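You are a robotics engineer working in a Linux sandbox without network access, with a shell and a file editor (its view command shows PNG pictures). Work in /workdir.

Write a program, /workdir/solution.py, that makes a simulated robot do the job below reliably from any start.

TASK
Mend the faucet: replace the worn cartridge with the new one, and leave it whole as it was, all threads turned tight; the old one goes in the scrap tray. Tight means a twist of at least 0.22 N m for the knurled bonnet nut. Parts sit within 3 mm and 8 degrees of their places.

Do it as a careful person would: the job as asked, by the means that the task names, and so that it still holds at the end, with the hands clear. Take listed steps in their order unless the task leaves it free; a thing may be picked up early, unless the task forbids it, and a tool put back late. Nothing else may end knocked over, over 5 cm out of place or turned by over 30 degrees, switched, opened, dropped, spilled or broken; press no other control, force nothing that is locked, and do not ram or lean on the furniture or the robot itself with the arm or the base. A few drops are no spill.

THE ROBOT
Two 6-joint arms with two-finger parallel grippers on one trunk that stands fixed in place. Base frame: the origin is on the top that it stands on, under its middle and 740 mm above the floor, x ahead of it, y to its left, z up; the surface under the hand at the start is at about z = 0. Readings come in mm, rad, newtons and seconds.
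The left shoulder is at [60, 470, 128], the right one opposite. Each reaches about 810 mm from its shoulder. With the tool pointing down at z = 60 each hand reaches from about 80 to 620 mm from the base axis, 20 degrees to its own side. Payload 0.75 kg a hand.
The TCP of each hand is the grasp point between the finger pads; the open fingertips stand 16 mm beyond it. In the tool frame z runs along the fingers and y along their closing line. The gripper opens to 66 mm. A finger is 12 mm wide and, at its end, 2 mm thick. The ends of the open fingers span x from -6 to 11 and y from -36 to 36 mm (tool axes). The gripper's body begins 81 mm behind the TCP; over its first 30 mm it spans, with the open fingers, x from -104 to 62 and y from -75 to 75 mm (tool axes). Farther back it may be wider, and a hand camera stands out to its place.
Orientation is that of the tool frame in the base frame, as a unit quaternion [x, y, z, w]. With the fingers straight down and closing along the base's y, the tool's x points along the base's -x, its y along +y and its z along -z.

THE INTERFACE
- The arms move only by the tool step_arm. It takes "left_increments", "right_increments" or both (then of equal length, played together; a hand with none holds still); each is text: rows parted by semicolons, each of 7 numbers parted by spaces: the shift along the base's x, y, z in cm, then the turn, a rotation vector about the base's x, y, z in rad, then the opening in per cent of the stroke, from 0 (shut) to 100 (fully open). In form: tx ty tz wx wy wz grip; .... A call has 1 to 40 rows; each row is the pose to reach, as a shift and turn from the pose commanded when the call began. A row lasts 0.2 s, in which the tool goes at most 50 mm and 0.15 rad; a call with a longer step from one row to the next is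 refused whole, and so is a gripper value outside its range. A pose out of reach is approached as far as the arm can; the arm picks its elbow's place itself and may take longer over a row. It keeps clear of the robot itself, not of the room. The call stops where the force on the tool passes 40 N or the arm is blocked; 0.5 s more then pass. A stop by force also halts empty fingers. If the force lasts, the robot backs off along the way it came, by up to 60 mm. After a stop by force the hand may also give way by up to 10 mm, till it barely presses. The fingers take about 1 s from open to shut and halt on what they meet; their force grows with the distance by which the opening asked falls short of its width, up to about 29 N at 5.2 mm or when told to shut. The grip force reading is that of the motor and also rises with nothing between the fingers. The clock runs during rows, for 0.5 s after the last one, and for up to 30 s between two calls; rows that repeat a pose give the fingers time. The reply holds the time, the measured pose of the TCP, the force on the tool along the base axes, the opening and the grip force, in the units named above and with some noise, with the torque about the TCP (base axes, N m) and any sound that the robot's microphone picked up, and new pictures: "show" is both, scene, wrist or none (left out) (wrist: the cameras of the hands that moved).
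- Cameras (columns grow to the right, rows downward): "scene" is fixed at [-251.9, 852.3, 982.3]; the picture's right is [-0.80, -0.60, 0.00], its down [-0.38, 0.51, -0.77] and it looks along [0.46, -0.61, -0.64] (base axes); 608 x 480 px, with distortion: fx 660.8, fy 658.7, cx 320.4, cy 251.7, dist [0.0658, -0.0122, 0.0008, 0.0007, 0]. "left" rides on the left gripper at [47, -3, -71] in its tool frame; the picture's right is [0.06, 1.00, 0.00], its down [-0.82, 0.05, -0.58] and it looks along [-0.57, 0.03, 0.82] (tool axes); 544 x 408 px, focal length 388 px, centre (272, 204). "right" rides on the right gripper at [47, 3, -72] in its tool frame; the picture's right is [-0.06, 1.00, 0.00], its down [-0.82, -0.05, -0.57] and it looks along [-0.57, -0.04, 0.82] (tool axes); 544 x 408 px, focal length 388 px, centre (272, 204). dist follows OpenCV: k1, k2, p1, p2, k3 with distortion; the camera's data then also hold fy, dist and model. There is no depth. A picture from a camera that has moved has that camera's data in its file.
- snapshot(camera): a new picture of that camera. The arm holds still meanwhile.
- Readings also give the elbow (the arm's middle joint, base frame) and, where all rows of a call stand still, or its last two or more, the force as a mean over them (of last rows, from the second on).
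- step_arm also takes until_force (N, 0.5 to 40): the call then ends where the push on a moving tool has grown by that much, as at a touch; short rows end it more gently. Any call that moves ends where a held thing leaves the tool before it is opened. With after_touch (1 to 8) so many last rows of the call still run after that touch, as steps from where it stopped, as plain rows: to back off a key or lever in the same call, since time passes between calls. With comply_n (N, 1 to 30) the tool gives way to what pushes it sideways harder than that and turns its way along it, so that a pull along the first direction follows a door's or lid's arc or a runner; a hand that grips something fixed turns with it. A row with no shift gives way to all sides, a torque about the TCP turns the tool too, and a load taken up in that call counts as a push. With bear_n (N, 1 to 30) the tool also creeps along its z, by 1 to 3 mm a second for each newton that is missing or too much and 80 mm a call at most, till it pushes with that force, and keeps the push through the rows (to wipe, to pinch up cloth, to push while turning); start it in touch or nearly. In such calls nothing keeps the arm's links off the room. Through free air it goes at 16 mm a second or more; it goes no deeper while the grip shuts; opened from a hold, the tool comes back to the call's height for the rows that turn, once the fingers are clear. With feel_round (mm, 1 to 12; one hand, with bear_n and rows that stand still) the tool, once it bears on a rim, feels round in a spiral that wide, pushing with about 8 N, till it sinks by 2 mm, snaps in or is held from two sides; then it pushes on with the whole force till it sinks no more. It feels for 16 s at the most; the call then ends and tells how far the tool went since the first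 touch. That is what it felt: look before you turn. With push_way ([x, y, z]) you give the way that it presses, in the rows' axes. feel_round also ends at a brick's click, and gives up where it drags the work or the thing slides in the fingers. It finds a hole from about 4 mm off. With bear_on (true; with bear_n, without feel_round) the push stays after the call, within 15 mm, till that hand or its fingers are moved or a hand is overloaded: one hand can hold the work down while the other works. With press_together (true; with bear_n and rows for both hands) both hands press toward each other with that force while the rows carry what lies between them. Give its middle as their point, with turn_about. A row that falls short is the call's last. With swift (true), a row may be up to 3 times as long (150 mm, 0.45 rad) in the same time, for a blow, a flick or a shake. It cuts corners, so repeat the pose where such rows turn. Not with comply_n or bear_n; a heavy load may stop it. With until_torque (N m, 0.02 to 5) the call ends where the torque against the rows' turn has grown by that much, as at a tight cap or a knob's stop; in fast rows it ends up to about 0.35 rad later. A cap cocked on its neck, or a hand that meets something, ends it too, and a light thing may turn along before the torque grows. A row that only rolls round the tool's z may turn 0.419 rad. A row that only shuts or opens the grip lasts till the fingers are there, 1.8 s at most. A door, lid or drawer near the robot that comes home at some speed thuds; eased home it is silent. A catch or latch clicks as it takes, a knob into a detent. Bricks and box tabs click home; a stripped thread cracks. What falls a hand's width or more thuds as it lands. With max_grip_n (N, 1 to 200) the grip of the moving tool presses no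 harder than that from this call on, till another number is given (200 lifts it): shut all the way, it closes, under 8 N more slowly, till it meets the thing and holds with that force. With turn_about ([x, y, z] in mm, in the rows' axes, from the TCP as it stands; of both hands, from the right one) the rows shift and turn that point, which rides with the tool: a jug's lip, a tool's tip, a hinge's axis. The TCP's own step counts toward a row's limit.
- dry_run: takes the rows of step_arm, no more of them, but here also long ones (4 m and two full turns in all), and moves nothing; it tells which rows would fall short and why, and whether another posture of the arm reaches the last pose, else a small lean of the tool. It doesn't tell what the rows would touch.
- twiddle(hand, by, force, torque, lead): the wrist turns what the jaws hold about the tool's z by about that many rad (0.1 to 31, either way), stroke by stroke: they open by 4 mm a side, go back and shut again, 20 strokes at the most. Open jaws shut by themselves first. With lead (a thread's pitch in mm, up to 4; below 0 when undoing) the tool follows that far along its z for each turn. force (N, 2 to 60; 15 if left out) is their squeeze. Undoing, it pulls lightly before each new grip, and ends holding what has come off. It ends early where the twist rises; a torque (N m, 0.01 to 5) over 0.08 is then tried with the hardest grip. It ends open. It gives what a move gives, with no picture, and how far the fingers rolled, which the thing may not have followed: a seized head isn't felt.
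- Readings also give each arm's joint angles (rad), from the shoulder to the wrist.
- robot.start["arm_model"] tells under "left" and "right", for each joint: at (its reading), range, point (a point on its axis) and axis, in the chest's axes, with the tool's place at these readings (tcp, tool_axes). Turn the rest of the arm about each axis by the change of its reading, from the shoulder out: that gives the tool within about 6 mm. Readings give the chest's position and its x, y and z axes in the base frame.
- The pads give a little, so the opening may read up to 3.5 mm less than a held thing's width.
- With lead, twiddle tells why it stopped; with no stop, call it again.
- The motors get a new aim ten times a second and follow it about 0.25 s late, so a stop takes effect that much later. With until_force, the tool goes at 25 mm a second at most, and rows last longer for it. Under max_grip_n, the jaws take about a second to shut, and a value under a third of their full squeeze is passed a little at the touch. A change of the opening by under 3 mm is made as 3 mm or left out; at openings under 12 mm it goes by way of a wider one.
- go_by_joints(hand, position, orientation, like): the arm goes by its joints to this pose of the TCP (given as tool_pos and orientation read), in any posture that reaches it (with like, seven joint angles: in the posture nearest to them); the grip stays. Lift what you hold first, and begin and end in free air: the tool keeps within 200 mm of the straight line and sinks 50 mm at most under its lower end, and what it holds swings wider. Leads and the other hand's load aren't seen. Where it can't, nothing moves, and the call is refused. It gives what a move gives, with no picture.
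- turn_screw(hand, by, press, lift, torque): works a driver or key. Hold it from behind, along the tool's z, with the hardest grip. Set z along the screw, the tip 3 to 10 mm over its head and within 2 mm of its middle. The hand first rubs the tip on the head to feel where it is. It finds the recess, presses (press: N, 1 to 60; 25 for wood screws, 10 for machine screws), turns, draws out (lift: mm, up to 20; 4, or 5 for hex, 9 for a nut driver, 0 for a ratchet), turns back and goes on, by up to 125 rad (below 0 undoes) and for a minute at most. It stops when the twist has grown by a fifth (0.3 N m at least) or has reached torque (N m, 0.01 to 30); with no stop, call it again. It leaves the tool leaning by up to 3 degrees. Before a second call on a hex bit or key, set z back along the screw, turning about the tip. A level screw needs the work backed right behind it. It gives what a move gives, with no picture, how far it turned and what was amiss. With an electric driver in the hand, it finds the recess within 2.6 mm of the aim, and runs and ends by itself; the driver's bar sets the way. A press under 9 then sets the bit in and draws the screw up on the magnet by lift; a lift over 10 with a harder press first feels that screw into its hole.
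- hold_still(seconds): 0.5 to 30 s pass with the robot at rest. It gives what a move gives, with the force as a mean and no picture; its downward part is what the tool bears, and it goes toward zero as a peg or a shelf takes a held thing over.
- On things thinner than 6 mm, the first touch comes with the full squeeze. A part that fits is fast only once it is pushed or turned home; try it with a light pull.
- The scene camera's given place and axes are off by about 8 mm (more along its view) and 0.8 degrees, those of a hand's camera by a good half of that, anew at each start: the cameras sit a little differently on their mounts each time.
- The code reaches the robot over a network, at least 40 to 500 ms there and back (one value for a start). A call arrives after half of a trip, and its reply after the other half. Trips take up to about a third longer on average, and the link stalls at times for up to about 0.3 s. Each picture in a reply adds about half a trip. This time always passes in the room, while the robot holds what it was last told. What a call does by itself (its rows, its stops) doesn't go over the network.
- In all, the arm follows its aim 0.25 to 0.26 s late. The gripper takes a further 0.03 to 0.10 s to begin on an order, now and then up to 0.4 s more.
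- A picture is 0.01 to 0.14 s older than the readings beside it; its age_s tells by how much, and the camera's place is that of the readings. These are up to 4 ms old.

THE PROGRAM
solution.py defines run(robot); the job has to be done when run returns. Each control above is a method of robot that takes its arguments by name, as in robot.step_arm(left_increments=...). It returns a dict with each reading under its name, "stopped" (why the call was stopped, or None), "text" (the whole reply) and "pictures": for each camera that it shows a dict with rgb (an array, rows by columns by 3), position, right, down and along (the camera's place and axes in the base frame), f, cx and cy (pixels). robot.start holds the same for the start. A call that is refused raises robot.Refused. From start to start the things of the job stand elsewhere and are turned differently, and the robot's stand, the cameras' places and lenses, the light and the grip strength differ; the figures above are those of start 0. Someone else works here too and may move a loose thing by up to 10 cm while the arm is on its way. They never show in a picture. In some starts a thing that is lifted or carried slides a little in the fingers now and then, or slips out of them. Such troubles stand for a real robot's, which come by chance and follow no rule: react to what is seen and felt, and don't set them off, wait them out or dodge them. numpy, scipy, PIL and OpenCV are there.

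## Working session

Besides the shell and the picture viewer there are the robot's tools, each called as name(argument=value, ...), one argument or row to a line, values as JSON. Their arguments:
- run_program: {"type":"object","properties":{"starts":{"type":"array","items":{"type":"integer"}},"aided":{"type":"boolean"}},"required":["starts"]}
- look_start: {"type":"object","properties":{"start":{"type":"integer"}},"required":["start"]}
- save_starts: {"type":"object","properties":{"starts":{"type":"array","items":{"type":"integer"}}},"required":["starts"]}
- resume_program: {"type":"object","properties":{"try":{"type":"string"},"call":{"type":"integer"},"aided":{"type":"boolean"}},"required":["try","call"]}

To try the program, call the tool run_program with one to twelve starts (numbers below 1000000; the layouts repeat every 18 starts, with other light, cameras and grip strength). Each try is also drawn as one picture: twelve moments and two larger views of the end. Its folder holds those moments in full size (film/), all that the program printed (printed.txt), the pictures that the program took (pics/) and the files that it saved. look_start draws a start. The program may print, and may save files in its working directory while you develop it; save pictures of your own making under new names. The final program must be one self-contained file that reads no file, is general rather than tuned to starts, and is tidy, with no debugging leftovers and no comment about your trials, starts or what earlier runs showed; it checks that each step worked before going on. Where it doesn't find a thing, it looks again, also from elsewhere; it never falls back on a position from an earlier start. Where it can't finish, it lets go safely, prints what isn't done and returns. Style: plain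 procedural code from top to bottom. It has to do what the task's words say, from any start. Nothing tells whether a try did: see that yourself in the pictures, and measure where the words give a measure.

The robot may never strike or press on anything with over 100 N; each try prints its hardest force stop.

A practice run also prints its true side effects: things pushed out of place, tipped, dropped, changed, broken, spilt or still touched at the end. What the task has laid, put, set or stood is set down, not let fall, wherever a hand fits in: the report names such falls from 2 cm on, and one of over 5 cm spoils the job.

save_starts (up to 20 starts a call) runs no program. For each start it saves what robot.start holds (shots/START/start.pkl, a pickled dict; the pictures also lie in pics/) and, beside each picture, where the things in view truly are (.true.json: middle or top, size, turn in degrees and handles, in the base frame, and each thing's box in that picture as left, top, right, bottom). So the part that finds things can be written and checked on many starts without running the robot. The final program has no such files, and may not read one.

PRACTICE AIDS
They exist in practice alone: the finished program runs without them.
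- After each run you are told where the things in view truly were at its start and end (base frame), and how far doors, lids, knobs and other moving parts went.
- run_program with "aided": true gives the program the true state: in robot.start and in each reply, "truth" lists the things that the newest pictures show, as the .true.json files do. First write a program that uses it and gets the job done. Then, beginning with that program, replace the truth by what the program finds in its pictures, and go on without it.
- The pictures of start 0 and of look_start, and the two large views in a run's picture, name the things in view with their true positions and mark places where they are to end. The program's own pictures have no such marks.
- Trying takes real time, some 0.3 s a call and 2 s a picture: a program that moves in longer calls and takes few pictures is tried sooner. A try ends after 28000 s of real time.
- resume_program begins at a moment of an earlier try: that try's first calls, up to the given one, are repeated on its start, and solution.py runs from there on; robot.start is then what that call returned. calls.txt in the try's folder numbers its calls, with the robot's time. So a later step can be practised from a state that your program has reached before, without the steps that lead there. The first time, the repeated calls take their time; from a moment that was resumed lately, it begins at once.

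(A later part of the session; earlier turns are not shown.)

```bash
cd /workdir; cat src/c_parts.py src/d_calib.py src/e_find.py
```

```text
# ---------------------------------------------------------------- the parts' shapes
# A shape gives, for an eye in the part's frame, the outline and the dots (point, radius, colour).

SLAB = np.array([(-90, 50), (-90, -100), (90, -100), (90, 50)], float)
SLAB_TOP = 36.0
COLLAR_TOP = 117.0
NECK, STEM = (11.3, 36.0, 51.55), (6.2, 51.5, 66.0)        # radius, bottom and top on a cartridge
LEVER_DOTS = np.array([(-4, -5.3, 26.2), (4, -5.3, 26.2)])


def sight_angles(eye, radius):
    """The direction of the eye from the axis, and half the arc of a cylinder that faces it."""
    return (np.degrees(np.arctan2(eye[1], eye[0])),
            np.degrees(np.arccos(min(1.0, radius / np.hypot(eye[0], eye[1])))))


def far_arc(eye, radius, height, contrast, count):
    facing, half = sight_angles(eye, radius)
    return arc(radius, height, contrast, facing + 180, 360 - 2 * half, count)


def near_arc(eye, radius, height, contrast, count):
    facing, half = sight_angles(eye, radius)
    return arc(radius, height, contrast, facing, 2 * half, int(count * half / 90))


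def flanks(eye, radius, bottom, top, contrast, count):
    facing, half = np.radians(sight_angles(eye, radius))
    rising, falling = [(radius * np.cos(a), radius * np.sin(a)) for a in (facing + half, facing - half)]
    count *= half > 0.3
    return np.vstack([segment((*rising, bottom), (*rising, top), contrast, count),
                      segment((*falling, top), (*falling, bottom), contrast, count)])


def lever_shape(eye):
    arm = [segment((x, -24, 25.5), (x, -60, 25.5), ANY, 8) for x in (-10.5, 10.5)]
    dots = [(point, 2.4, colour) for point, colour in zip(LEVER_DOTS, (redness, blueness))]
    return np.vstack([arc(18.75, 26, ANY)] + arm), dots


def cap_shape(eye):
    """The hole, the outside, and as much of the lower rim as shows through the hole."""
    facing = sight_angles(eye, 0)[0]
    inside = arc(23.7, 0, ANY, facing + 180, 80, 20)
    passing = inside[:, :2] + (eye[:2] - inside[:, :2]) * 26 / eye[2]
    return np.vstack([arc(13.1, 26.7, ANY, facing, 230, 34), arc(13.1, 26.3, ANY, facing + 180, 130, 10),
                      inside[np.linalg.norm(passing, axis=1) < 11.5], arc(22.6, 23.2, ANY, facing + 180, 110, 14),
                      near_arc(eye, 25.6, 0, ANY, 20), flanks(eye, 25.6, 1, 13, ANY, 3)]), []


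def nut_shape(eye):
    return np.vstack([arc(22.5, 16, ANY), arc(12.35, 16, ANY, count=32), near_arc(eye, 22.7, 0.2, ANY, 20)]), []


def stem_shape(eye):
    """The top of a cartridge, which shows whatever is fitted round it."""
    corners = np.array([(-1, -1), (1, -1), (1, 1), (-1, 1)])
    edges = [unhidden(arc(11.5, NECK[2], ANY, count=36), eye, [STEM])]
    for a, b in zip(corners, np.roll(corners, -1, 0)):
        a, b = 0.9 * a + 0.1 * b, 0.9 * b + 0.1 * a
        facing = (a + b) @ eye[:2] > 40
        for size, height in [(4.16, STEM[2]), (4.45, 52)] if facing else [(4.45, STEM[2])]:
            edges.append(segment((*a * size, height), (*b * size, height), ANY, 6))
    sides = [np.linalg.det([eye[:2], corner]) for corner in corners]
    for corner in corners[[np.argmin(sides), np.argmax(sides)]] * 4.34:
        edges.append(segment((*corner, STEM[1]), (*corner, STEM[2]), ANY, 5))
    return np.vstack(edges), []


def cartridge_shape(eye, contrast=ANY):
    body = [unhidden(far_arc(eye, 17.5, 35.4, contrast, 24), eye, [NECK, STEM]),
            near_arc(eye, 17.5, 35.4, ANY, 16), near_arc(eye, 17.5, 0.9, contrast, 24),
            flanks(eye, 17.4, 3, 33, contrast, 8)]
    dot = unhidden(np.array([(-14.3, 0, 36.2)]), eye, [(12.5, 36, NECK[2])])
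    return np.vstack(body + [stem_shape(eye)[0]]), [(point, 1.8, redness) for point in dot]


def blue_cartridge_shape(eye):
    return cartridge_shape(eye, COOLER)


# What is known of each loose part: the circles on it that it is found by (radius, height), the
# turns that it is tried in, its height, the jaws' opening on it and the height at which they hold
# it. Then come heights of its underside: in its seat (for the nut, where its thread begins), well
# entered, at the seat's mouth, and passing over the faucet.
LEVER = dict(name="lever", shape=lever_shape, rings=[(18.75, 26)], yaws=range(0, 360, 15),
             height=26, width=41.5, hold=11, seat=137, entered=142, mouth=151, clear=162)
CAP = dict(name="dome cap", shape=cap_shape, rings=[(13, 26.5), (13, 26.5), (22.5, 23)], yaws=[0],
           height=28, width=50.4, hold=12, seat=107, entered=112, mouth=125, clear=162)
NUT = dict(name="bonnet nut", shape=nut_shape, rings=[(22.5, 16), (12.35, 16)], yaws=[0],
           height=16, width=44.9, hold=10.5, seat=113.5, entered=119, mouth=126, clear=162)
WORN = dict(name="worn cartridge", shape=cartridge_shape, rings=[(11.5, 51.5), (17.5, 35.5)], yaws=range(0, 360, 18),
            height=66, width=21.6, hold=46, seat=85, entered=110, mouth=117, clear=130)
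NEW = dict(WORN, name="new cartridge", shape=blue_cartridge_shape)
PARTS = (LEVER, CAP, NUT, WORN, NEW)
THREAD_PITCH, THREAD = 1.5, 1080.0        # the nut is tight this far down its thread
SCRAP_TRAY, TRAY_FLOOR = (130, 160), 4.0


def slab_outline(eye, top):
    """The slab's edges that stand clear against the bench, beside a faucet that is top high."""
    edges = [segment((*a, SLAB_TOP), (*b, SLAB_TOP), COOLER, 30)
             for a, b in zip(SLAB, np.roll(SLAB, -1, 0))
             if np.linalg.det([b - a, eye[:2] - a]) > -2 * np.linalg.norm(b - a)]
    outline = unhidden(np.vstack(edges), eye, [(29, SLAB_TOP, top)])
    points, keep = outline[:, :3], np.ones(len(outline), bool)
    for height in [62, 80, 98] + [156] * (top > 156):
        passing = points + (eye - points) * (height - SLAB_TOP) / (eye[2] - SLAB_TOP)
        keep &= (np.abs(passing[:, 0]) > 19) | (passing[:, 1] > 0) | (passing[:, 1] < -124)
    return outline[keep]


def on_slab(eye, shape, seat, top):
    lift = np.array([0, 0, seat])
    outline, dots = shape(eye - lift)
    return (np.vstack([slab_outline(eye, top), outline + np.r_[lift, lift, 0]]),
            [(point + lift, radius, colour) for point, radius, colour in dots])


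def whole_faucet(eye):
    return on_slab(eye, lever_shape, LEVER["seat"], 163)


def faucet_with_stem(eye):
    return on_slab(eye, stem_shape, NEW["seat"], 151)


def empty_faucet(eye):
    rim = unhidden(far_arc(eye, 25.35, 107.4, ANY, 24), eye, [(21, 107, COLLAR_TOP)])
    return np.vstack([slab_outline(eye, COLLAR_TOP), rim, far_arc(eye, 20.05, COLLAR_TOP, WARMER, 32),
                      near_arc(eye, 17.5, COLLAR_TOP, COOLER, 28)]), []


WHOLE = dict(name="faucet", shape=whole_faucet, rings=[(18.75, 163)], yaws=range(-40, 41, 8), height=163)
OPENED = dict(WHOLE, shape=faucet_with_stem, rings=[(11.5, 136.5)], height=151)
EMPTY = dict(WHOLE, shape=empty_faucet, rings=[(20, COLLAR_TOP), (17.5, COLLAR_TOP)], height=COLLAR_TOP)


def fingers(width):
    return lambda eye: (finger_outline(width), [])


# ---------------------------------------------------------------- finding the faucet, calibrating

TRAVEL_HEIGHT = 205.0


def lever_guesses(view, height):
    """Poses of a lever standing at this height that would explain a pair of red and blue dots."""
    level = height + LEVER_DOTS[0, 2]
    reds, blues = [patches(colour(view["rgb"]) * open_area(view), 0.22) for colour in (redness, blueness)]
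    guesses = []
    for red in on_level(view, reds[reds[:, 2] < 900, :2], level):
        for blue in on_level(view, blues[blues[:, 2] < 900, :2], level):
            gap = blue - red
            if 6.5 < np.linalg.norm(gap) < 9.8:
                yaw = np.degrees(np.arctan2(gap[1], gap[0]))
                guesses.append(standing(*(red + gap / 2)[:2], height, yaw) @ pose((0, -LEVER_DOTS[0, 1], 0)))
    return guesses


def travel(hand, goal):
    """Go to a pose by a way that passes over the things on the bench."""
    start = tool_now(hand)
    if np.linalg.norm((goal - start)[:2, 3]) > 45 or abs(wrap(heading(goal) - heading(start))) > 45:
        for end in (start, goal):
            if end[2, 3] < TRAVEL_HEIGHT - 8:
                move(hand, within_reach(hand, raised(end, TRAVEL_HEIGHT - end[2, 3])), rest=0)
    move(hand, within_reach(hand, goal))


def parking_pose(hand):
    return pointing(shoulder(hand) + (210, 0, 150), 0)


def park(hand):
    if not state[hand]["parked"]:
        travel(hand, parking_pose(hand))
        state[hand]["parked"] = True


def calibrate_mount(hand, views):
    """Place the camera on its mount by the open fingers, which all these views show alike."""
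    arm = state[hand]
    mounts = [inverse(view["tool"]) @ view["given"] for view in views]
    arm["mount"] = pose(np.mean([m[:3, 3] for m in mounts], 0), np.mean([turn_of(m) for m in mounts], 0))
    blend = dict(views[0], rgb=np.max([view["rgb"] for view in views], 0) / 2
                 + np.mean([view["rgb"] for view in views], 0) / 2)
    sight = blend, fingers(np.mean([view["width"] for view in views]))
    arm["errors"], _ = fit([sight], lambda errors: [inverse(mount(hand, errors))],
                           arm["errors"], ERROR_SPREAD, (40, 20, 8, 3))
    for view in views:
        view.pop("open", None)
    return sight


def spot_faucet(view):
    """The whole faucet's pose if this view shows it, for a hand that may not be calibrated."""
    best, most = None, 0.55
    for lever in lever_guesses(view, LEVER["seat"])[:6]:
        for yaw in (0, -7, 7):
            guess = raised(lever, -LEVER["seat"]) @ pose(turn=(0, 0, yaw))
            found, agreeing = fit_part(view, whole_faucet, guess, raised(guess, 163), (8, 8, 10, 3, 3, 6), (30, 16, 8, 3))
            if agreeing > most and slant(found) < 10:
                best, most = found, agreeing
    return best


def find_faucet():
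    for x, y, yaw in ((220, 240, -60), (280, 160, -70), (170, 160, -50), (200, 260, -20)):
        for hand in HANDS:
            move(hand, pointing((x, SIDE[hand] * y, 290), SIDE[hand] * yaw))
            view = look(hand)
            calibrate_mount(hand, [view])
            faucet = spot_faucet(view)
            park(hand)
            if faucet is not None:
                top = carry(faucet, (0, 0, LEVER["seat"]))
                return standing(top[0], top[1], 0, heading(faucet))
    raise Trouble("the faucet was not found")


def viewpoint(hand, target, yaw, tilt, distance):
    """The tool pose from which the camera has a point in the clear part of its picture."""
    in_tool = carry(state[hand]["mount"], np.array([0, -0.1, 1]) * distance)
    tool = pointing((0, 0, 0), yaw, tilt)
    return pose(np.array(target) - carry(tool, in_tool)) @ tool


def calibrate(hand, faucet):
    """Look at the faucet from several sides, fit the arm's errors and return the faucet's pose."""
    arm = state[hand]
    outward = bearing(hand, faucet[:2, 3])[0]
    views = []
    wishes = [(0, -15, 290), (0, 0, 230), (-90, 0, 220), (-45, 0, 220), (45, 0, 220), (90, 0, 220),
              (135, 0, 220), (0, 25, 220), (-30, 15, 260), (30, 15, 260), (0, 35, 260), (0, -5, 330)]
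    for swing, tilt, distance in wishes:
        for extra in (0, 8, 16):
            goal = viewpoint(hand, carry(faucet, (0, -10, 95)), outward + SIDE[hand] * swing, tilt + extra, distance)
            goal[2, 3] = max(goal[2, 3], 205)
            if route_leeway(hand, [goal]) > 0:
                move(hand, goal)
                views.append(look(hand))
                break
        if len(views) == 8:
            break
    if len(views) < 3:
        raise Trouble(f"the {hand} hand cannot get near the faucet")
    finger_sight = calibrate_mount(hand, views)
    founds = [spot_faucet(view) for view in views]
    seen = [None if found is None else inverse(camera_of(view)) @ found for view, found in zip(views, founds)]
    if sum(found is not None for found in seen) < 3:
        raise Trouble(f"the {hand} hand does not see the faucet")

    def placed(values):
        return pose((*values[-3:-1], 0)) @ faucet @ pose(turn=(0, 0, values[-1]))

    def frames(values):
        in_cameras = [inverse(camera_of(view, values[:-3])) @ placed(values) for view in views]
        return in_cameras + [inverse(mount(hand, values[:-3]))]

    def disagreement(values):
        marks = np.vstack([np.c_[SLAB, np.full(4, SLAB_TOP)], (0, 0, 163), (0, 0, 163)])
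        gaps = [project(view, frame, marks) - project(view, found, marks)
                for view, found, frame in zip(views, seen, frames(values)) if found is not None]
        return np.r_[np.ravel(gaps) / 2, (values[8:11] - arm["errors"][8:11]) * 2, values / spread]

    spread = np.r_[ERROR_SPREAD, 100, 100, 30]
    values = least_squares(disagreement, np.r_[arm["errors"], 0, 0, 0], loss="soft_l1", x_scale=spread, max_nfev=20).x
    sights = [(view, whole_faucet) for view in views] + [finger_sight]
    values, agreeing = fit(sights, frames, values, spread, (10, 5, 3))
    if sum(agreeing[:-1]) < 0.5 * sum(in_sight(view, frame, whole_faucet) for view, frame in zip(views, frames(values))):
        raise Setback(f"the {hand} hand's views of the faucet do not agree")
    arm["errors"] = values[:-3]
    return placed(values)

# ---------------------------------------------------------------- finding the other things

def fit_upright(view, part, guess, reaches=(12, 6, 3)):
    return fit_part(view, part["shape"], guess, raised(guess, 0.8 * part["height"]), (4, 4, 2, 0.4, 0.4, 4), reaches)


def taken(part):
    """Points on the bench that the other loose parts cover, give or take 25 mm."""
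    points = [footprint(each, state["places"][each["name"]]) for each in PARTS
              if each is not part and each["name"] in state["places"]]
    return np.vstack(points + [(0, 0)])


def footprint(part, place):
    return carry(place, [(0, -length, 0) for length in ((0, 30, 60, 85) if part is LEVER else (0,))])[:, :2]


def recognise(view, part, guess):
    """The pose of an upright part at or near guess, or None."""
    best, share = fit_upright(view, part, guess)
    if share < 0.75:
        for place in ring_places(view, part["rings"], guess[:3, 3]):
            if np.linalg.norm(taken(part) - place[:2], axis=1).min() < 20:
                continue
            for yaw in part["yaws"]:
                found, agreeing = fit_upright(view, part, standing(*place, heading(guess) + yaw), (8, 4, 3))
                if agreeing > share:
                    best, share = found, agreeing
            if share > 0.75:
                break
    if share > 0.6 and abs(best[2, 3] - guess[2, 3]) < 8:
        top = carry(best, (0, 0, 0.8 * part["height"]))
        return standing(top[0], top[1], best[2, 3], heading(best))
    return None


def look_at(hand, target, yaw, tilt, distance, floor):
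    """Look at a point from this distance, with the TCP no lower than floor."""
    goal = viewpoint(hand, target, yaw, tilt, distance)
    for _ in range(3):
        goal = within_reach(hand, raised(goal, max(floor - goal[2, 3], 0)))
        goal = pose(target - carry(goal @ state[hand]["mount"], np.array([0, -0.1, 1]) * distance)) @ goal
    travel(hand, raised(goal, max(floor - goal[2, 3], 0)))
    state["view"] = look(hand)
    return state["view"]


def locate(hand, part, guess, yaw, tilt=0.0):
    """Find a part from close by, with the hand turned as it will work; look round if it is not there."""
    around = [(0, 0, 0)] + [carry(standing(0, 0, 0, yaw + turn), (90, 0, 0)) for turn in (180, 90, -90, 0)]
    floor = guess[2, 3] + part["height"] + 30
    for shift, distance in [((0, 0, 0), 150)] + [(shift, 230) for shift in around]:
        top = carry(guess, (0, 0, 0.8 * part["height"]))
        view = look_at(hand, top + shift, yaw, tilt, distance, floor if distance == 150 else max(floor, 185))
        found = recognise(view, part, guess)
        if found is not None and (distance > 150 or np.linalg.norm((found - guess)[:2, 3]) > 20):
            top = carry(found, (0, 0, 0.8 * part["height"]))
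            found = recognise(look_at(hand, top, yaw, tilt, 150, floor), part, found)
        if found is not None:
            return found
    raise Setback(f"the {part['name']} was not found")


def locate_faucet(hand, yaw, tilt):
    before = state[hand]["faucet"]
    found = locate(hand, state["stage"], before, yaw, tilt)
    for each in HANDS:
        state[each]["faucet"] = found @ inverse(before) @ state[each]["faucet"]
    return found


def survey(hand, x, y, swing=0.0):
    """A wide view of the bench round a point."""
    return look_at(hand, np.array([x, y, 0.0]), bearing(hand, (x, y))[0] + swing, -15, 330, TRAVEL_HEIGHT)


def search_points(hand):
    return [(x, SIDE[hand] * y) for x, y in ((300, 300), (380, 250), (260, 400), (220, 200), (400, 400), (330, 120))]


def spot_new_cartridge(hand):
    """Roughly where the blue cartridge stands."""
    for x, y in search_points(hand):
        view = survey(hand, x, y)
        blues = patches(blueness(view["rgb"]) * open_area(view), 0.3, smallest=300)
        for blue in blues[np.argsort(-blues[:, 2])]:
            guess = standing(*on_level(view, blue[:2], 35)[0, :2], TRAY_FLOOR)
            found = recognise(view, NEW, guess)
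            if found is not None:
                return found
    raise Trouble("the new cartridge was not found")


def find_key(hand, place):
    """A cartridge's pose, with the red dot telling the four sides of its stem apart."""
    for swing in (0, 120, -120, 60, -60):
        place = locate(hand, NEW, place, bearing(hand, place[:2, 3])[0] + swing)
        for quarter in (0, 90, 180, 270):
            turned = place @ pose(turn=(0, 0, quarter))
            in_camera = inverse(camera_of(state["view"])) @ turned
            if find_dots(state["view"], in_camera, cartridge_shape(inverse(in_camera)[:3, 3])[1], 5):
                return turned
    raise Setback("the new cartridge's mark was not found")


def red_area(view):
    """The middle and the sides of the largest red patch in a view, at the height of a tray."""
    red = ((redness(view["rgb"]) > 0.42) & (open_area(view) > 0)).astype(np.uint8)
    red = cv2.morphologyEx(red, cv2.MORPH_OPEN, np.ones((3, 3)))
    count, labels, stats, _ = cv2.connectedComponentsWithStats(cv2.dilate(red, np.ones((15, 15))))
    if count < 2 or stats[1:, cv2.CC_STAT_AREA].max() < 2500:
        return None, None
    pixels = np.argwhere((labels == 1 + stats[1:, cv2.CC_STAT_AREA].argmax()) & (red > 0))[:, ::-1]
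    middle, sides, _ = cv2.minAreaRect(on_level(view, pixels, 22)[:, :2].astype(np.float32))
    return np.array(middle), np.sort(sides)


def find_scrap_tray(hand):
    """The middle of the red tray."""
    for point in state["scrap"] + search_points(hand):
        for swing in (0, 0, 40):
            middle, sides = red_area(survey(hand, *point, swing))
            if middle is None:
                break
            if np.abs(sides - SCRAP_TRAY).max() < 25:
                state["scrap"] = [middle]
                return middle
            point = middle
    raise Trouble("the scrap tray was not found")


def map_bench(hand):
    """Points on the hand's side of the bench, and how far bare wood reaches round each."""
    grid = np.stack(np.meshgrid(np.arange(-80, 500, 5), SIDE[hand] * np.arange(40, 480, 5), [0]), -1)[:, :, 0]
    bare = np.zeros(grid.shape[:2], bool)
    for x, y in ((40, 230), (150, 230), (300, 230)):
        view = survey(hand, x, SIDE[hand] * y)
        pixels = project(view, inverse(camera_of(view)), grid)
        shades = sample(cv2.medianBlur(warmth(view["rgb"]).astype(np.float32), 5), pixels)
        seen = sample(open_area(view), pixels) > 0
        state.setdefault("wood", np.median(shades[seen & (np.linalg.norm(grid - (x, SIDE[hand] * y, 0), axis=2) < 100)]))
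        bare |= seen & (np.abs(shades - state["wood"]) < 0.22)
    bare = cv2.morphologyEx(bare.astype(np.uint8), cv2.MORPH_CLOSE, np.ones((2, 2)))
    return grid[..., :2].reshape(-1, 2), 5 * cv2.distanceTransform(np.pad(bare, 1), cv2.DIST_L2, 5)[1:-1, 1:-1].ravel()


def free_spot(hand, part):
    """A pose on bare wood with room round it for the part and the open hand."""
    if "bench" not in state[hand]:
        state[hand]["bench"] = map_bench(hand)
    points, room = state[hand]["bench"]
    for point in taken(part):
        room = np.minimum(room, np.linalg.norm(points - point, axis=1) - 25)
    faucet = state[hand]["faucet"]
    away = np.linalg.norm(points - shoulder(hand)[:2], axis=1)
    margin = np.min([room - 50, away - 170, 500 - away, np.linalg.norm(points, axis=1) - 165,
                     np.linalg.norm(points - faucet[:2, 3], axis=1) - 135,
                     np.linalg.norm(points - carry(faucet, (0, -110, 0))[:2], axis=1) - 105], axis=0)
    for index in np.argsort(points[:, 0] / 100 - np.minimum(margin, 16)):
        if margin[index] < 0:
            break
        natural = bearing(hand, points[index])[0] + heading(tool_now(hand) @ state[hand]["grip"]) - heading(tool_now(hand))
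        for swing in (0, 30, -30, 60, -60, 90, -90, 120, -120):
            place = standing(*points[index], 0, natural + swing)
            nearest = [np.linalg.norm(points - point, axis=1).argmin() for point in footprint(part, place)]
            if room[nearest].min() > 28:
                return place
    raise Trouble(f"there is no room to set the {part['name']} down")
```

```bash
cd /workdir; cat src/f_handle.py
```

```text
# ---------------------------------------------------------------- gripping and setting down

def grasp_pose(part, place, yaw, tilt):
    """The tool's pose for holding a part that stands at place; the nut is held on the wrist's axis."""
    middle = 0 if part is NUT else PAD_MIDDLE
    return pointing(carry(place, (0, 0, part["hold"] + tilt / 20)), yaw, tilt) @ pose((-middle, 0, -8))


def approach(hand, part):
    """The hand's yaw and the least tilt with which it can lift a part out of its seat."""
    faucet = state[hand]["faucet"]
    yaws = [bearing(hand, faucet[:2, 3])[0]]
    if part is LEVER:
        yaws = [heading(faucet) + side + swing for swing in (0, 15, -15, 30, -30) for side in (90, -90)]
    lifted = raised(faucet, part["mouth"] + 8)
    choices = [(tilt + rank, yaw, tilt) for rank, yaw in enumerate(yaws) for tilt in range(0, 50, 2)
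               if stretch(hand, grasp_pose(part, lifted, yaw, tilt)) <= REACH]
    if not choices:
        raise Trouble(f"the faucet is out of the {hand} hand's reach")
    return min(choices)[1:]


def hang_over(hand, goal, above, point=(0, 0, 0)):
    """Come to rest straight above a pose."""
    travel(hand, raised(goal, above + 20))
    over = within_reach(hand, raised(goal, above))
    move(hand, over, rest=0)
    settle(hand, over, 1.5, point)


def come_down(hand, goal, within=0.7, point=(0, 0, 0)):
    move(hand, goal, pace=12, rest=0)
    settle(hand, goal, within, point)


def reach_round(hand, part, goal):
    """Lower the open hand round a part, after a last look that it still stands where it was found."""
    hang_over(hand, goal, part["height"] - part["hold"] + 16)
    sought, place = state["stage"], state[hand]["faucet"]
    if part["name"] in state["places"]:
        sought, place = part, state["places"][part["name"]]
    found, agreeing = fit_upright(look(hand), sought, place)
    top = (0, 0, 0.8 * sought["height"])
    if agreeing < 0.45 or np.linalg.norm((carry(found, top) - carry(place, top))[:2]) > 5:
        raise Setback(f"the {sought['name']} has been moved")
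    come_down(hand, goal)


def shut_on(hand, part):
    set_grip(hand, 0)
    if abs(read(hand, "grip_width") - part["width"]) > 3:
        raise Setback(f"the {hand} hand did not get hold of the {part['name']}")


def note_grip(hand, part, place, tilt):
    state[hand].update(holding=part, grip=inverse(tool_now(hand)) @ place, tilt=tilt, strain=np.zeros(6))


def grasp(hand, part, place, yaw, tilt):
    reach_round(hand, part, grasp_pose(part, place, yaw, tilt))
    shut_on(hand, part)
    note_grip(hand, part, place, tilt)


def lift(hand, rise, pace=15):
    move(hand, within_reach(hand, raised(tool_now(hand), rise)), pace)


def ease(hand):
    """Take back what the arm was told to go and could not, till it only just presses or pulls."""
    strain, state[hand]["strain"] = state[hand]["strain"], np.zeros(6)
    for _ in range(4):
        if -np.sign(strain[2]) * push_force(hand) > 8:
            glide(hand, -strain / 4, rest=1)


def open_hand(hand):
    ease(hand)
    state[hand]["holding"] = None
    set_grip(hand, FULL_OPENING)


def check_grip(hand):
    """Measure how the held part lies in the fingers."""
    arm, view = state[hand], look(hand)
    check_hold(hand)
    part, tool = arm["holding"], tool_of(view)
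    pivot = tool @ pose((PAD_MIDDLE, 0, 8), (0, arm["tilt"], 0))
    best, most = None, 0
    for slide, swing in [(0, 0), (3, 0), (0, 7), (0, -7), (6, 0), (-3, 0), (3, 12), (3, -12), (9, 0), (0, 18), (0, -18)]:
        for twist in (0, -9, 9) if len(part["yaws"]) > 1 else (0,):
            guess = pivot @ pose((0, 0, slide), (0, swing, twist)) @ inverse(pivot) @ tool @ arm["grip"]
            found, agreeing = fit_part(view, part["shape"], guess, pivot, (3, 0.7, 3, 1.5, 3, 8), (14, 8, 4, 3, 3))
            if agreeing > most:
                best, most = found, agreeing
        if most > 0.78:
            break
    if most > 0.45:
        arm["grip"] = inverse(tool) @ best
    return most


def held_pose(hand):
    return tool_now(hand) @ state[hand]["grip"]


def underside(hand):
    return held_pose(hand)[2, 3]


def push_force(hand):
    return read(hand, "wrist_force")[2]


def beyond(vector, length):
    """The part of a vector that exceeds a length."""
    return vector * (1 - length / max(np.linalg.norm(vector), length))


def creep(hand, stride, line=None):
    """A short step up or down: with the held part kept on the plumb line through a pose or,
    where the hand is guided by what it touches, giving way sideways."""
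    tool, force = tool_now(hand), read(hand, "wrist_force")[:2]
    if line is None:
        row = np.r_[0.25 * beyond(force, 5), stride, 0, 0, 0]
    else:
        aside = 0.6 * beyond((line - held_pose(hand))[:2, 3], 0.6) + 0.4 * beyond(force, 12)
        row = np.r_[aside, stride, 0.4 * beyond(turn_of(line @ inverse(held_pose(hand))), 0.7)]
    stopped = glide(hand, row, rest=2)["stopped"]
    state[hand]["strain"] = np.zeros(6) if stopped else state[hand]["strain"] + row + np.r_[gap_to(hand, tool)]
    check_hold(hand)
    if stopped:
        raise Setback(f"the {hand} hand was stopped ({stopped})")


def hover(hand, place, gap, above, within):
    """Bring the held part to gap above a pose; returns the push that is read in free air."""
    grip = state[hand]["grip"]
    goal = raised(place, gap) @ inverse(grip)
    hang_over(hand, goal, above, grip[:3, 3])
    come_down(hand, goal, within, grip[:3, 3])
    state[hand]["strain"] = np.zeros(6)
    return np.clip(push_force(hand), 1, 8)


def set_down(hand, place):
    """Lower the held part till it stands at place, and let go of it."""
    part = state[hand]["holding"]
    travel(hand, raised(place, 60) @ inverse(state[hand]["grip"]))
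    check_grip(hand)
    free = hover(hand, place, 9, 12, 2.5)
    for _ in range(14):
        creep(hand, -2.5, place)
        if push_force(hand) > free + 5.5 or underside(hand) < place[2, 3] - 5:
            break
    if underside(hand) > place[2, 3] + 8:
        state[hand].pop("bench", None)
        raise Setback(f"something is in the way of the {part['name']}")
    state["places"][part["name"]] = standing(*held_pose(hand)[:2, 3], place[2, 3], heading(held_pose(hand)))
    open_hand(hand)
    lift(hand, part["height"] - part["hold"] + 40)


def grip_yaw(hand, part, place, yaw):
    """The hand's yaw on a part at place that will be this yaw on the faucet; a round part
    is taken from where the fingers keep clear of its neighbours."""
    faucet = state[hand]["faucet"]
    if len(part["yaws"]) > 1:
        return yaw + heading(place) - heading(faucet)
    slab = np.vstack([np.linspace(a, b, 8) for a, b in zip(SLAB, np.roll(SLAB, -1, 0))])
    others = np.vstack([taken(part), carry(faucet, np.c_[0.8 * slab, np.zeros(len(slab))])[:, :2]])
    yaws = bearing(hand, place[:2, 3])[0] + np.array([0, 30, -30, 60, -60, 90])
    ends = [carry(standing(*place[:2, 3], 0, each), [(0, -42, 0), (0, 42, 0)])[:, None, :2] for each in yaws]
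    return yaws[np.argmax([min(np.linalg.norm(end - others, axis=2).min(), 45) for end in ends])]


def pick_up(hand, part, yaw, tilt):
    """Take a part from the bench so that it will suit the faucet when the hand is at yaw."""
    place = state["places"][part["name"]]
    for _ in range(4):
        if part is NEW:
            place = find_key(hand, place)
        found = locate(hand, part, place, grip_yaw(hand, part, place, yaw), tilt)
        if part is NEW:
            found = found @ pose(turn=(0, 0, 90 * round(wrap(heading(place) - heading(found)) / 90)))
        still = np.linalg.norm((found - place)[:2, 3]) < 15 and abs(wrap(heading(found) - heading(place))) < 15
        place = state["places"][part["name"]] = found
        if still:
            break
    turned = grip_yaw(hand, part, place, yaw)
    grasp(hand, part, standing(*place[:3, 3], turned - yaw + heading(state[hand]["faucet"])), turned, tilt)
    lift(hand, 30, pace=8)


# ---------------------------------------------------------------- taking parts off the faucet

def hand_balls(tool, opening):
    """Balls (middle and radius) that cover a hand."""
    y = opening / 2
    half = [(2, y, 8, 8), (0, y + 6, -12, 16), (-2, y + 8, -38, 25), (-2, y + 8, -62, 26),
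            (-6, 20, -88, 34), (-6, 55, -88, 34)]
    body = [(48, 0, -80, 24), (-93, 0, -115, 46), (-55, 0, -110, 30), (-10, 0, -130, 42),
            (-10, 0, -170, 42), (0, 0, -205, 36)]
    balls = np.array(half + [(x, -y, z, radius) for x, y, z, radius in half] + body)
    return np.c_[carry(tool, balls[:, :3]), balls[:, 3]]


def faucet_balls(faucet):
    """Balls that cover the faucet's body, its spout and, if it is on, the lever on its way up."""
    balls = [(0, 0, z, 30) for z in (55, 85, 115, 145)] + [(0, y, 80, 24) for y in (-40, -65, -90, -110)]
    balls = np.array(balls + [(0, y, z, 18) for y in (-40, -65, -90) for z in (156, 185) if state["stage"] is WHOLE])
    return np.c_[carry(faucet, balls[:, :3]), balls[:, 3]]


def clearance(balls, others):
    """The least gap between two sets of balls, and between the big ones and the low things on the bench."""
    gaps = np.linalg.norm(balls[:, None, :3] - others[:, :3], axis=2) - balls[:, None, 3] - others[:, 3]
    return min(gaps.min(), (balls[:, 2] - balls[:, 3])[balls[:, 3] > 20].min() - 30)


def pressing_pose(helper):
    """A pose with the shut fingertips on the slab, clear of the faucet and the working hand."""
    hand, faucet = other(helper), state[helper]["faucet"]
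    working = faucet @ inverse(state[hand]["faucet"]) @ tool_now(hand)
    others = np.vstack([faucet_balls(faucet)]
                       + [hand_balls(raised(working, rise), read(hand, "grip_width")) for rise in (0, 45)])
    outward = bearing(helper, faucet[:2, 3])[0]
    choices = []
    for x, y, swing, tilt, spin in product((-60, 60), (-40, -10, 20), range(-75, 76, 15),
                                           (20, 30, 40, 50), range(-135, 136, 45)):
        tool = pointing(carry(faucet, (x, y, SLAB_TOP)), outward + swing, tilt)
        tool = tool @ pose(turn=(0, 0, spin)) @ pose((-PAD_MIDDLE, 0, -FINGERTIP))
        room = min(clearance(hand_balls(tool @ pose((0, 0, -back)), 0), others) for back in (0, 50, 100))
        if room > 5 and stretch(helper, tool) <= REACH:
            choices.append((min(room, 22) - tilt / 5 - abs(swing) / 30 - abs(y + 10) / 30, tool))
    for _, tool in sorted(choices, key=lambda choice: -choice[0]):
        if route_leeway(helper, [tool @ pose((0, 0, -100)), tool]) > 0.1:
            return tool
    raise Trouble(f"the {helper} hand finds no room to hold the faucet down")


def hold_down(helper):
    """Press the faucet on the bench."""
    tool = pressing_pose(helper)
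    set_grip(helper, 0)
    state[helper]["retreat"] = tool @ pose((0, 0, -100))
    move(helper, state[helper]["retreat"])
    come_down(helper, raised(tool, 10), 3)
    for _ in range(25):
        creep(helper, -4 if push_force(helper) < 17 else -2)
        if push_force(helper) > 23 or np.linalg.norm(read(helper, "wrist_force")) > 32:
            return
        if gap_to(helper, tool)[0][2] > 14:
            break
    raise Setback(f"the {helper} hand missed the faucet's slab")


def stand_back(helper):
    """Take a hand that holds the faucet down out of the way."""
    if "retreat" in state[helper]:
        ease(helper)
        move(helper, state[helper]["retreat"], pace=20)
        del state[helper]["retreat"]
        move(helper, parking_pose(helper))
        open_hand(helper)
        state[helper]["parked"] = True


def pull(hand, most):
    """Pull the held part up out of its seat, till it is out or the pull is this hard."""
    line, mouth = held_pose(hand), state[hand]["holding"]["mouth"]
    for _ in range(30):
        if underside(hand) > mouth + 2:
            state[hand]["strain"] = np.zeros(6)
            return True
        if push_force(hand) < -most or np.linalg.norm(read(hand, "wrist_force")) > 36:
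            break
        creep(hand, 3.5 if push_force(hand) > -25 else 2, None if push_force(hand) < -8 else line)
    ease(hand)
    return False


def draw_out(hand):
    """Draw the held part out of its seat; where it sits tight, the other hand holds the faucet down."""
    if not pull(hand, 14):
        hold_down(other(hand))
        if not pull(hand, 34):
            raise Setback(f"the {state[hand]['holding']['name']} does not come off")
    carry_clear(hand)
    stand_back(other(hand))


def carry_clear(hand):
    """Lift a part that has come off the faucet till it can pass over it."""
    part = state[hand]["holding"]
    state["places"][part["name"]] = held_pose(hand)
    state["stage"] = EMPTY if part in (WORN, NEW) else OPENED
    lift(hand, part["clear"] - underside(hand) + 5, pace=10)


def take_off(hand, part):
    yaw, tilt = approach(hand, part)
    faucet = locate_faucet(hand, yaw, tilt)
    grasp(hand, part, raised(faucet, part["seat"]), yaw, tilt)
    draw_out(hand)


# ---------------------------------------------------------------- putting parts on the faucet

def feel_in(hand, line, depth, force, offsets=((0, 0, 0),), guided=False):
    """Lower the held part till it is at depth or snaps; where it catches, keep it pressed and
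    try the offsets in turn."""
    for x, y, twist in offsets:
        idle = 0
        for _ in range(40):
            if state["snapped"] or underside(hand) < depth:
                return True
            pressing = push_force(hand) > force or np.linalg.norm(read(hand, "wrist_force")) > 35
            idle += pressing
            if idle > (3 if len(offsets) > 1 else 1):
                break
            creep(hand, 0 if pressing else -2.5, None if guided else line @ pose((x, y, 0), (0, 0, twist)))
    return False


def put_on(hand, part):
    """Fetch a part and start it into its seat; returns the seat's pose."""
    yaw, tilt = approach(hand, part)
    faucet = locate_faucet(hand, yaw, tilt)
    seat = raised(faucet, part["seat"])
    if part is LEVER:
        stem, agreeing = fit_upright(state["view"], dict(NEW, shape=stem_shape), raised(faucet, NEW["seat"]))
        if agreeing > 0.6:
            seat = seat @ pose(turn=(0, 0, np.clip(wrap(heading(stem) - heading(seat)), -7, 7)))
    pick_up(hand, part, yaw, tilt)
    offsets = [(0, 0, 0)] + [(0, 0, twist) for twist in (4, -4) if part is LEVER]
    offsets += [(radius * np.cos(angle), radius * np.sin(angle), 0)
                for radius in (1.8, 3.5) for angle in np.arange(6) * np.pi / 3 + radius]
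    travel(hand, raised(faucet, part["clear"] + 8) @ inverse(state[hand]["grip"]))
    check_grip(hand)
    state["snapped"] = False
    free = hover(hand, seat, part["mouth"] + 4 - part["seat"], max(part["clear"] - part["mouth"] - 18, 10), 0.6)
    if not feel_in(hand, seat, faucet[2, 3] + part["entered"], free + 6, offsets):
        raise Setback(f"the {part['name']} does not enter its seat")
    return seat


def seated(hand, part):
    del state["places"][part["name"]]
    state["stage"] = WHOLE if part is LEVER else OPENED
    open_hand(hand)
```

```bash
cd /workdir; cat src/g_job.py; cat dev/dbg.py; cat mk.sh; cat dev/full.py dev/r1.py
```

```text
# ---------------------------------------------------------------- the nut's thread

STROKE = 290.0          # how far the wrist turns the nut with one grip
TIGHTENING = 0.38       # N m beyond what the wrist reads while the nut runs free


def nut_pose(hand):
    """Where the nut is on its thread."""
    return raised(state[hand]["faucet"], NUT["seat"] - THREAD_PITCH * np.clip(THREAD - state["undone"], 0, THREAD) / 360)


def turn_nut(hand, sense, **options):
    """One stroke on the nut, anticlockwise for sense 1."""
    place = nut_pose(hand)
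    goal = within_reach(hand, grasp_pose(NUT, place, bearing(hand, place[:2, 3])[0] - sense * STROKE / 2, 0))
    if np.linalg.norm(gap_to(hand, goal)[0]) > 12:
        reach_round(hand, NUT, goal)
    else:
        roll(hand, -sense * STROKE / 2 - SIDE[hand] * np.degrees(read_joints(hand)[5]), pace=23)
        settle(hand, goal, 1.0)
    shut_on(hand, NUT)
    before = read_joints(hand)[5]
    roll(hand, sense * STROKE, sense * THREAD_PITCH * STROKE / 360, **options)
    state["undone"] += sense * abs(np.degrees(read_joints(hand)[5] - before))


def unscrew_nut(hand):
    """Undo the nut till it lifts off."""
    locate_faucet(hand, bearing(hand, state[hand]["faucet"][:2, 3])[0], 0)
    for _ in range(10):
        turn_nut(hand, 1)
        if state["undone"] > THREAD + 40:
            note_grip(hand, NUT, standing(*tool_now(hand)[:2, 3], nut_pose(hand)[2, 3]), 0)
            if pull(hand, 13):
                return carry_clear(hand)
        open_hand(hand)
    raise Trouble("the bonnet nut does not come off")


def start_nut(hand):
    """Set the nut on its thread and give it a first turn under a light push; False if it stays high."""
    seat = put_on(hand, NUT)
    for turn in (0, -35, -35):
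        if turn:
            move(hand, held_pose(hand) @ pose(turn=(0, 0, turn)) @ inverse(state[hand]["grip"]))
        feel_in(hand, standing(*seat[:3, 3], heading(held_pose(hand))), seat[2, 3] - 1.5, 9)
    height = underside(hand) - seat[2, 3]
    state["undone"] = THREAD - 70
    seated(hand, NUT)
    return height < 2.5


def twist(hand):
    return read(hand, "wrist_torque")[2]


def tighten_nut(hand):
    """Run the nut down till it bears, then turn it on by small steps; False if it does not get tight
    at the end of its thread."""
    running = []
    for _ in range(8):
        turn_nut(hand, -1, until_torque=0.15)
        if not state["reading"]["stopped"]:
            running.append(twist(hand))
        else:
            free = np.clip(np.median(running or [0.15]), 0.05, 0.3)
            twists = []
            for _ in range(20):
                glide(hand, np.r_[0, 0, 0, 1.5 * read_tool(hand)[:3, 2]], rest=3)
                twists.append(twist(hand) - free)
                if len(twists) > 1 and min(twists[-2:]) > TIGHTENING:
                    break
            if max(np.minimum(twists[1:], twists[:-1])) > TIGHTENING - 0.1:
                roll(hand, 2)
                open_hand(hand)
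                lift(hand, 40)
                return state["undone"] < 240
        open_hand(hand)
    lift(hand, 40)
    return False


# ---------------------------------------------------------------- the job

def prepare():
    """Find the faucet and calibrate both hands on it."""
    for hand in HANDS:
        park(hand)
    faucet = find_faucet()
    for hand in HANDS:
        state[hand]["faucet"] = calibrate(hand, faucet)
        park(hand)
    state["nearer"] = min(HANDS, key=lambda hand: bearing(hand, state[hand]["faucet"][:2, 3])[1])
    state[state["nearer"]]["bench"] = map_bench(state["nearer"])


def remove(hand, part):
    """Take a part in hand: off the faucet, or from where it has got to."""
    if part["name"] in state["places"]:
        pick_up(hand, part, *approach(hand, part))
    elif part is NUT:
        unscrew_nut(hand)
    else:
        take_off(hand, part)


def put_aside(hand, part):
    remove(hand, part)
    set_down(hand, free_spot(hand, part))


def scrap(hand, part):
    middle = find_scrap_tray(hand)
    remove(hand, part)
    outward = bearing(hand, middle)[0] + heading(held_pose(hand)) - heading(tool_now(hand))
    places = [standing(*middle, TRAY_FLOOR, outward + swing) for swing in (0, 45, -45, 90, -90)]
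    tools = [place @ inverse(state[hand]["grip"]) for place in places]
    rooms = [min(route_leeway(hand, [raised(tool, 150), tool]), 0.3) for tool in tools]
    set_down(hand, places[int(np.argmax(rooms))])
    if np.linalg.norm(find_scrap_tray(hand) - state["places"][part["name"]][:2, 3]) > 50:
        raise Setback(f"the {part['name']} is not in the scrap tray")


def fit_cartridge(hand, part):
    if part["name"] not in state["places"]:
        state["places"][part["name"]] = spot_new_cartridge(hand)
    seat = put_on(hand, part)
    feel_in(hand, seat, seat[2, 3] - 5, 30, guided=True)
    if underside(hand) > seat[2, 3] + 2.5:
        feel_in(hand, seat, seat[2, 3] + 2, 28, [(0, 0, twist) for twist in (4, -4, 8, -8, 12, -12)])
        feel_in(hand, seat, seat[2, 3] - 5, 30, guided=True)
    if underside(hand) > seat[2, 3] + 2.5 or push_force(hand) < 15:
        raise Setback("the new cartridge does not go home")
    seated(hand, part)
    lift(hand, 45)


def screw_on(hand, part):
    if part["name"] in state["places"] and not start_nut(hand) or not tighten_nut(hand):
        state["undone"] = max(state["undone"], 0)
        put_aside(hand, part)
        raise Setback("the bonnet nut does not run down its thread")


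def press_on(hand, part):
    seat = put_on(hand, part)
    feel_in(hand, seat, seat[2, 3] - 6, 32, guided=True)
    if not state["snapped"]:
        raise Setback(f"the {part['name']} does not snap home")
    seated(hand, part)
    lift(hand, 45)


def clear_hands():
    """After a setback, set down what a hand still holds and lift both clear."""
    for hand in HANDS:
        stand_back(hand)
    for hand in HANDS:
        part = state[hand]["holding"]
        if part is not None and part["name"] in state["places"]:
            if has_lost(hand):
                state["places"][part["name"]] = standing(*held_pose(hand)[:2, 3], 0, heading(held_pose(hand)))
            else:
                ease(hand)
                if np.linalg.norm((held_pose(hand) - state[hand]["faucet"])[:2, 3]) < 30:
                    draw_out(hand)
                set_down(hand, free_spot(hand, part))
        if not state[hand]["parked"]:
            open_hand(hand)
            lift(hand, max(TRAVEL_HEIGHT - tool_now(hand)[2, 3], 0))


STEPS = [
    ("take off the lever", put_aside, None, LEVER),
    ("take off the dome cap", put_aside, None, CAP),
    ("unscrew the bonnet nut", put_aside, None, NUT),
    ("scrap the worn cartridge", scrap, "right", WORN),
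    ("fit the new cartridge", fit_cartridge, "left", NEW),
    ("screw the bonnet nut tight", screw_on, None, NUT),
    ("press on the dome cap", press_on, None, CAP),
    ("press on the lever", press_on, None, LEVER),
]


def persist(action, *arguments):
    """Do something, and after a setback do it afresh."""
    for attempt in range(7):
        try:
            if attempt:
                clear_hands()
            return action(*arguments)
        except Setback as setback:
            print(f"Setback: {setback}.")
    raise Trouble("there were too many setbacks")


def do_step(action, hand, part):
    hand = hand or state["nearer"]
    persist(park, other(hand))
    persist(action, hand, part)


def run(robot):
    set_up(robot)
    state.update(places={}, scrap=[], stage=WHOLE, undone=0.0)
    remaining = list(STEPS)
    try:
        persist(prepare)
        while remaining:
            do_step(*remaining[0][1:])
            remaining.pop(0)
    except (Trouble, robot.Refused) as trouble:
        print(f"Stopped: {trouble}. Not done: " + ", ".join(words for words, *_ in remaining) + ".")
        with suppress(Trouble, robot.Refused):
            persist(clear_hands)
    for hand in HANDS:
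        with suppress(Trouble, robot.Refused):
            park(hand)


# ================= development only
import pickle, time, inspect, traceback
np.set_printoptions(precision=2, suppress=True, linewidth=170)
LOG = []
NCALL = [0]
VERBOSE = [False]
TRACE = open('trace.txt', 'a') if __name__ != '__main__' else None
def who(n=4):
    return '<'.join(f.function for f in inspect.stack(0)[2:12] if f.function not in ('wrapper', 'step', 'glide', '<module>', 'run_path', '_run_module_code', '_run_code'))[:n * 12]
def fmt(T): return 'None' if T is None else f"{T[:3,3].round(1)} yaw {heading(T):.1f} lean {np.degrees(T[:2,2]).round(1)}"
def extra():
    known = ('clock', 'left_', 'right_', 'chest', 'left joints', 'right joints', 'pictures')
    return ' | '.join(l[:150] for l in state['reading']['text'].split('\n') if not l.startswith(known))
def line_of(hand, tag=''):
    T = tool_now(hand); r = state['reading']
    u = f" u={held_pose(hand)[:3,3].round(1)}" if state[hand]['holding'] else ''
    return f"{tag} {hand[0]} t={r['clock']} p={T[:3,3].round(1)} yaw={heading(T):.1f} z={np.degrees(T[:2,2]).round(1)}{u} F={r[hand+'_wrist_force']} T={r[hand+'_wrist_torque']} w={r[hand+'_grip_width']} {extra()}"
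def say(hand, tag=''): out(line_of(hand, tag))
def out(text):
    print(text); TRACE.write('** ' + text + '\n'); TRACE.flush()
_look = look
def look(hand):
    v = _look(hand)
    LOG.append(dict({k: x for k, x in v.items() if k != 'rgb'}, raw=state['reading']['pictures'][hand]['rgb'], who=who(6), errors=state[hand]['errors'].copy(), mount=state[hand]['mount'].copy(), truth=state['reading'].get('truth'), clock=state['reading']['clock'], call=NCALL[0], grip=state[hand].get('grip'), holding=(state[hand]['holding'] or {}).get('name')))
    TRACE.write(f'   look {len(LOG) - 1} ' + truths('') + '\n')
    return v
_step = step
def step(hand, rows, **o):
    r = _step(hand, rows, **o); NCALL[0] += 1
    TRACE.write(line_of(hand, f'#{NCALL[0]} {who(2)}') + '\n'); TRACE.flush()
    if VERBOSE[0] or r['stopped'] or extra().strip(' |'): print(f'#{NCALL[0]} {who(3)} {extra()}')
    return r
def truths(*names):
    return '; '.join(f"{t['name']} {t['centre']} yaw {t['yaw']} tilt {t['tilt']} z {t['foot_top_z']}" for t in state['reading'].get('truth', []) if 'centre' in t and 'size' in t and any(n in t['name'] for n in names) and 'leaflet' not in t['name'] and 'white' not in t['name'])
def show_truth(*names): out('    ' + truths(*names))
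NAMED = {'lever': LEVER, 'dome cap': CAP, 'bonnet nut': NUT, 'worn cartridge': WORN, 'new cartridge': NEW, 'WHOLE': WHOLE, 'OPENED': OPENED, 'EMPTY': EMPTY}
def name_of(p): return next((k for k, v in NAMED.items() if v is p), None)
def snapshot_state():
    import copy
    st = {k: v for k, v in state.items() if k not in ('robot', 'reading', 'view')}
    for h in HANDS: st[h] = dict(st[h], holding=name_of(st[h]['holding']))
    st['stage'] = name_of(st.get('stage'))
    return copy.deepcopy(st)
MARKS = {}
def dump():
    pickle.dump(dict(log=LOG, state=snapshot_state(), marks=MARKS), open('log.pkl', 'wb'))
def restore(robot, run, call=None):
    d = pickle.load(open(f'/workdir/runs/{run}/log.pkl', 'rb'))
    old = d['state'] if call is None else d['marks'][call]
    state.clear(); state.update(old); state.update(robot=robot, reading=robot.start, snapped=False)
    state['stage'] = NAMED.get(state.get('stage'))
    for h in HANDS: state[h]['holding'] = NAMED.get(state[h].get('holding'))
    NCALL[0] = call or 0
def watch(name, describe):
    inner = globals()[name]
    def wrapper(*a, **k):
        n = NCALL[0]
        result = inner(*a, **k)
        text = describe(result, n, *a, **k)
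        if text: out(f'  {name} #{NCALL[0]} {text}')
        return result
    globals()[name] = wrapper
FORCES = []
watch('creep', lambda r, n, hand, *a: FORCES.append((NCALL[0], push_force(hand), np.linalg.norm(read(hand, 'wrist_force')[:2]))))
def span(n):
    f = np.array([x[1:] for x in FORCES if x[0] > n] or [(0, 0)])
    return f'{len(f)} steps Fz {f[:,0].min():.0f}..{f[:,0].max():.0f} side {f[:,1].max():.0f}'
watch('calibrate', lambda r, n, hand, f: f"{hand} {fmt(r)} d={bearing(hand, r[:2,3])[1]:.0f} {state[hand]['errors'].round(1)}")
watch('locate', lambda r, n, hand, part, guess, yaw, tilt=0: f"{name_of(part)} {fmt(r)[:-13]} moved {(r - guess)[:3,3].round(1)} tilt {tilt} looks {sum(v['call'] > n for v in LOG)}")
watch('check_grip', lambda r, n, hand: f"{r:.2f} {fmt(pose(turn=(0, 180 - state[hand]['tilt'], 0)) @ state[hand]['grip'])}")
watch('pull', lambda r, n, *a: f"{r} {span(n)}")
watch('hold_down', lambda r, n, hand: line_of(hand) + span(n))
watch('fit_upright', lambda r, n, v, part, guess, *a: f"{name_of(part)} {r[1]:.2f} moved {(carry(r[0], (0,0,.8*part['height'])) - carry(guess, (0,0,.8*part['height']))).round(1)}" if 'reach_round' in who(3) else '')
watch('feel_in', lambda r, n, hand, *a, **k: f"{r} {span(n)} u={held_pose(hand)[:3,3].round(1)}")
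watch('set_down', lambda r, n, hand, place: f"{fmt(place)[:-13]} {span(n)}")
watch('turn_nut', lambda r, n, hand, *a, **k: f"{state['undone']:.0f} T={twist(hand)} F={read(hand, 'wrist_force')}")
watch('find_scrap_tray', lambda r, n, hand: f"{r.round(0)} looks {sum(v['call'] > n for v in LOG)}")
_do_step = do_step
def do_step(action, hand, part):
    MARKS[NCALL[0]] = snapshot_state()
    out(f"== call {NCALL[0]} {action.__name__} {part['name']}")
    try: return _do_step(action, hand, part)
    finally: dump()
_run = run
def run(robot):
    try: _run(robot)
    finally: dump()
def go_on(robot, run, call, first):
    restore(robot, run, call)
    try:
        for _, *a in STEPS[first:]: do_step(*a)
        for hand in HANDS: park(hand)
    finally: dump()
#!/bin/bash
cd /workdir; cat src/*.py dev/dbg.py dev/$1.py > solution.py; python3 -m py_compile solution.py

def run(robot): go_on(robot, '026_start4', 211, 3)
```

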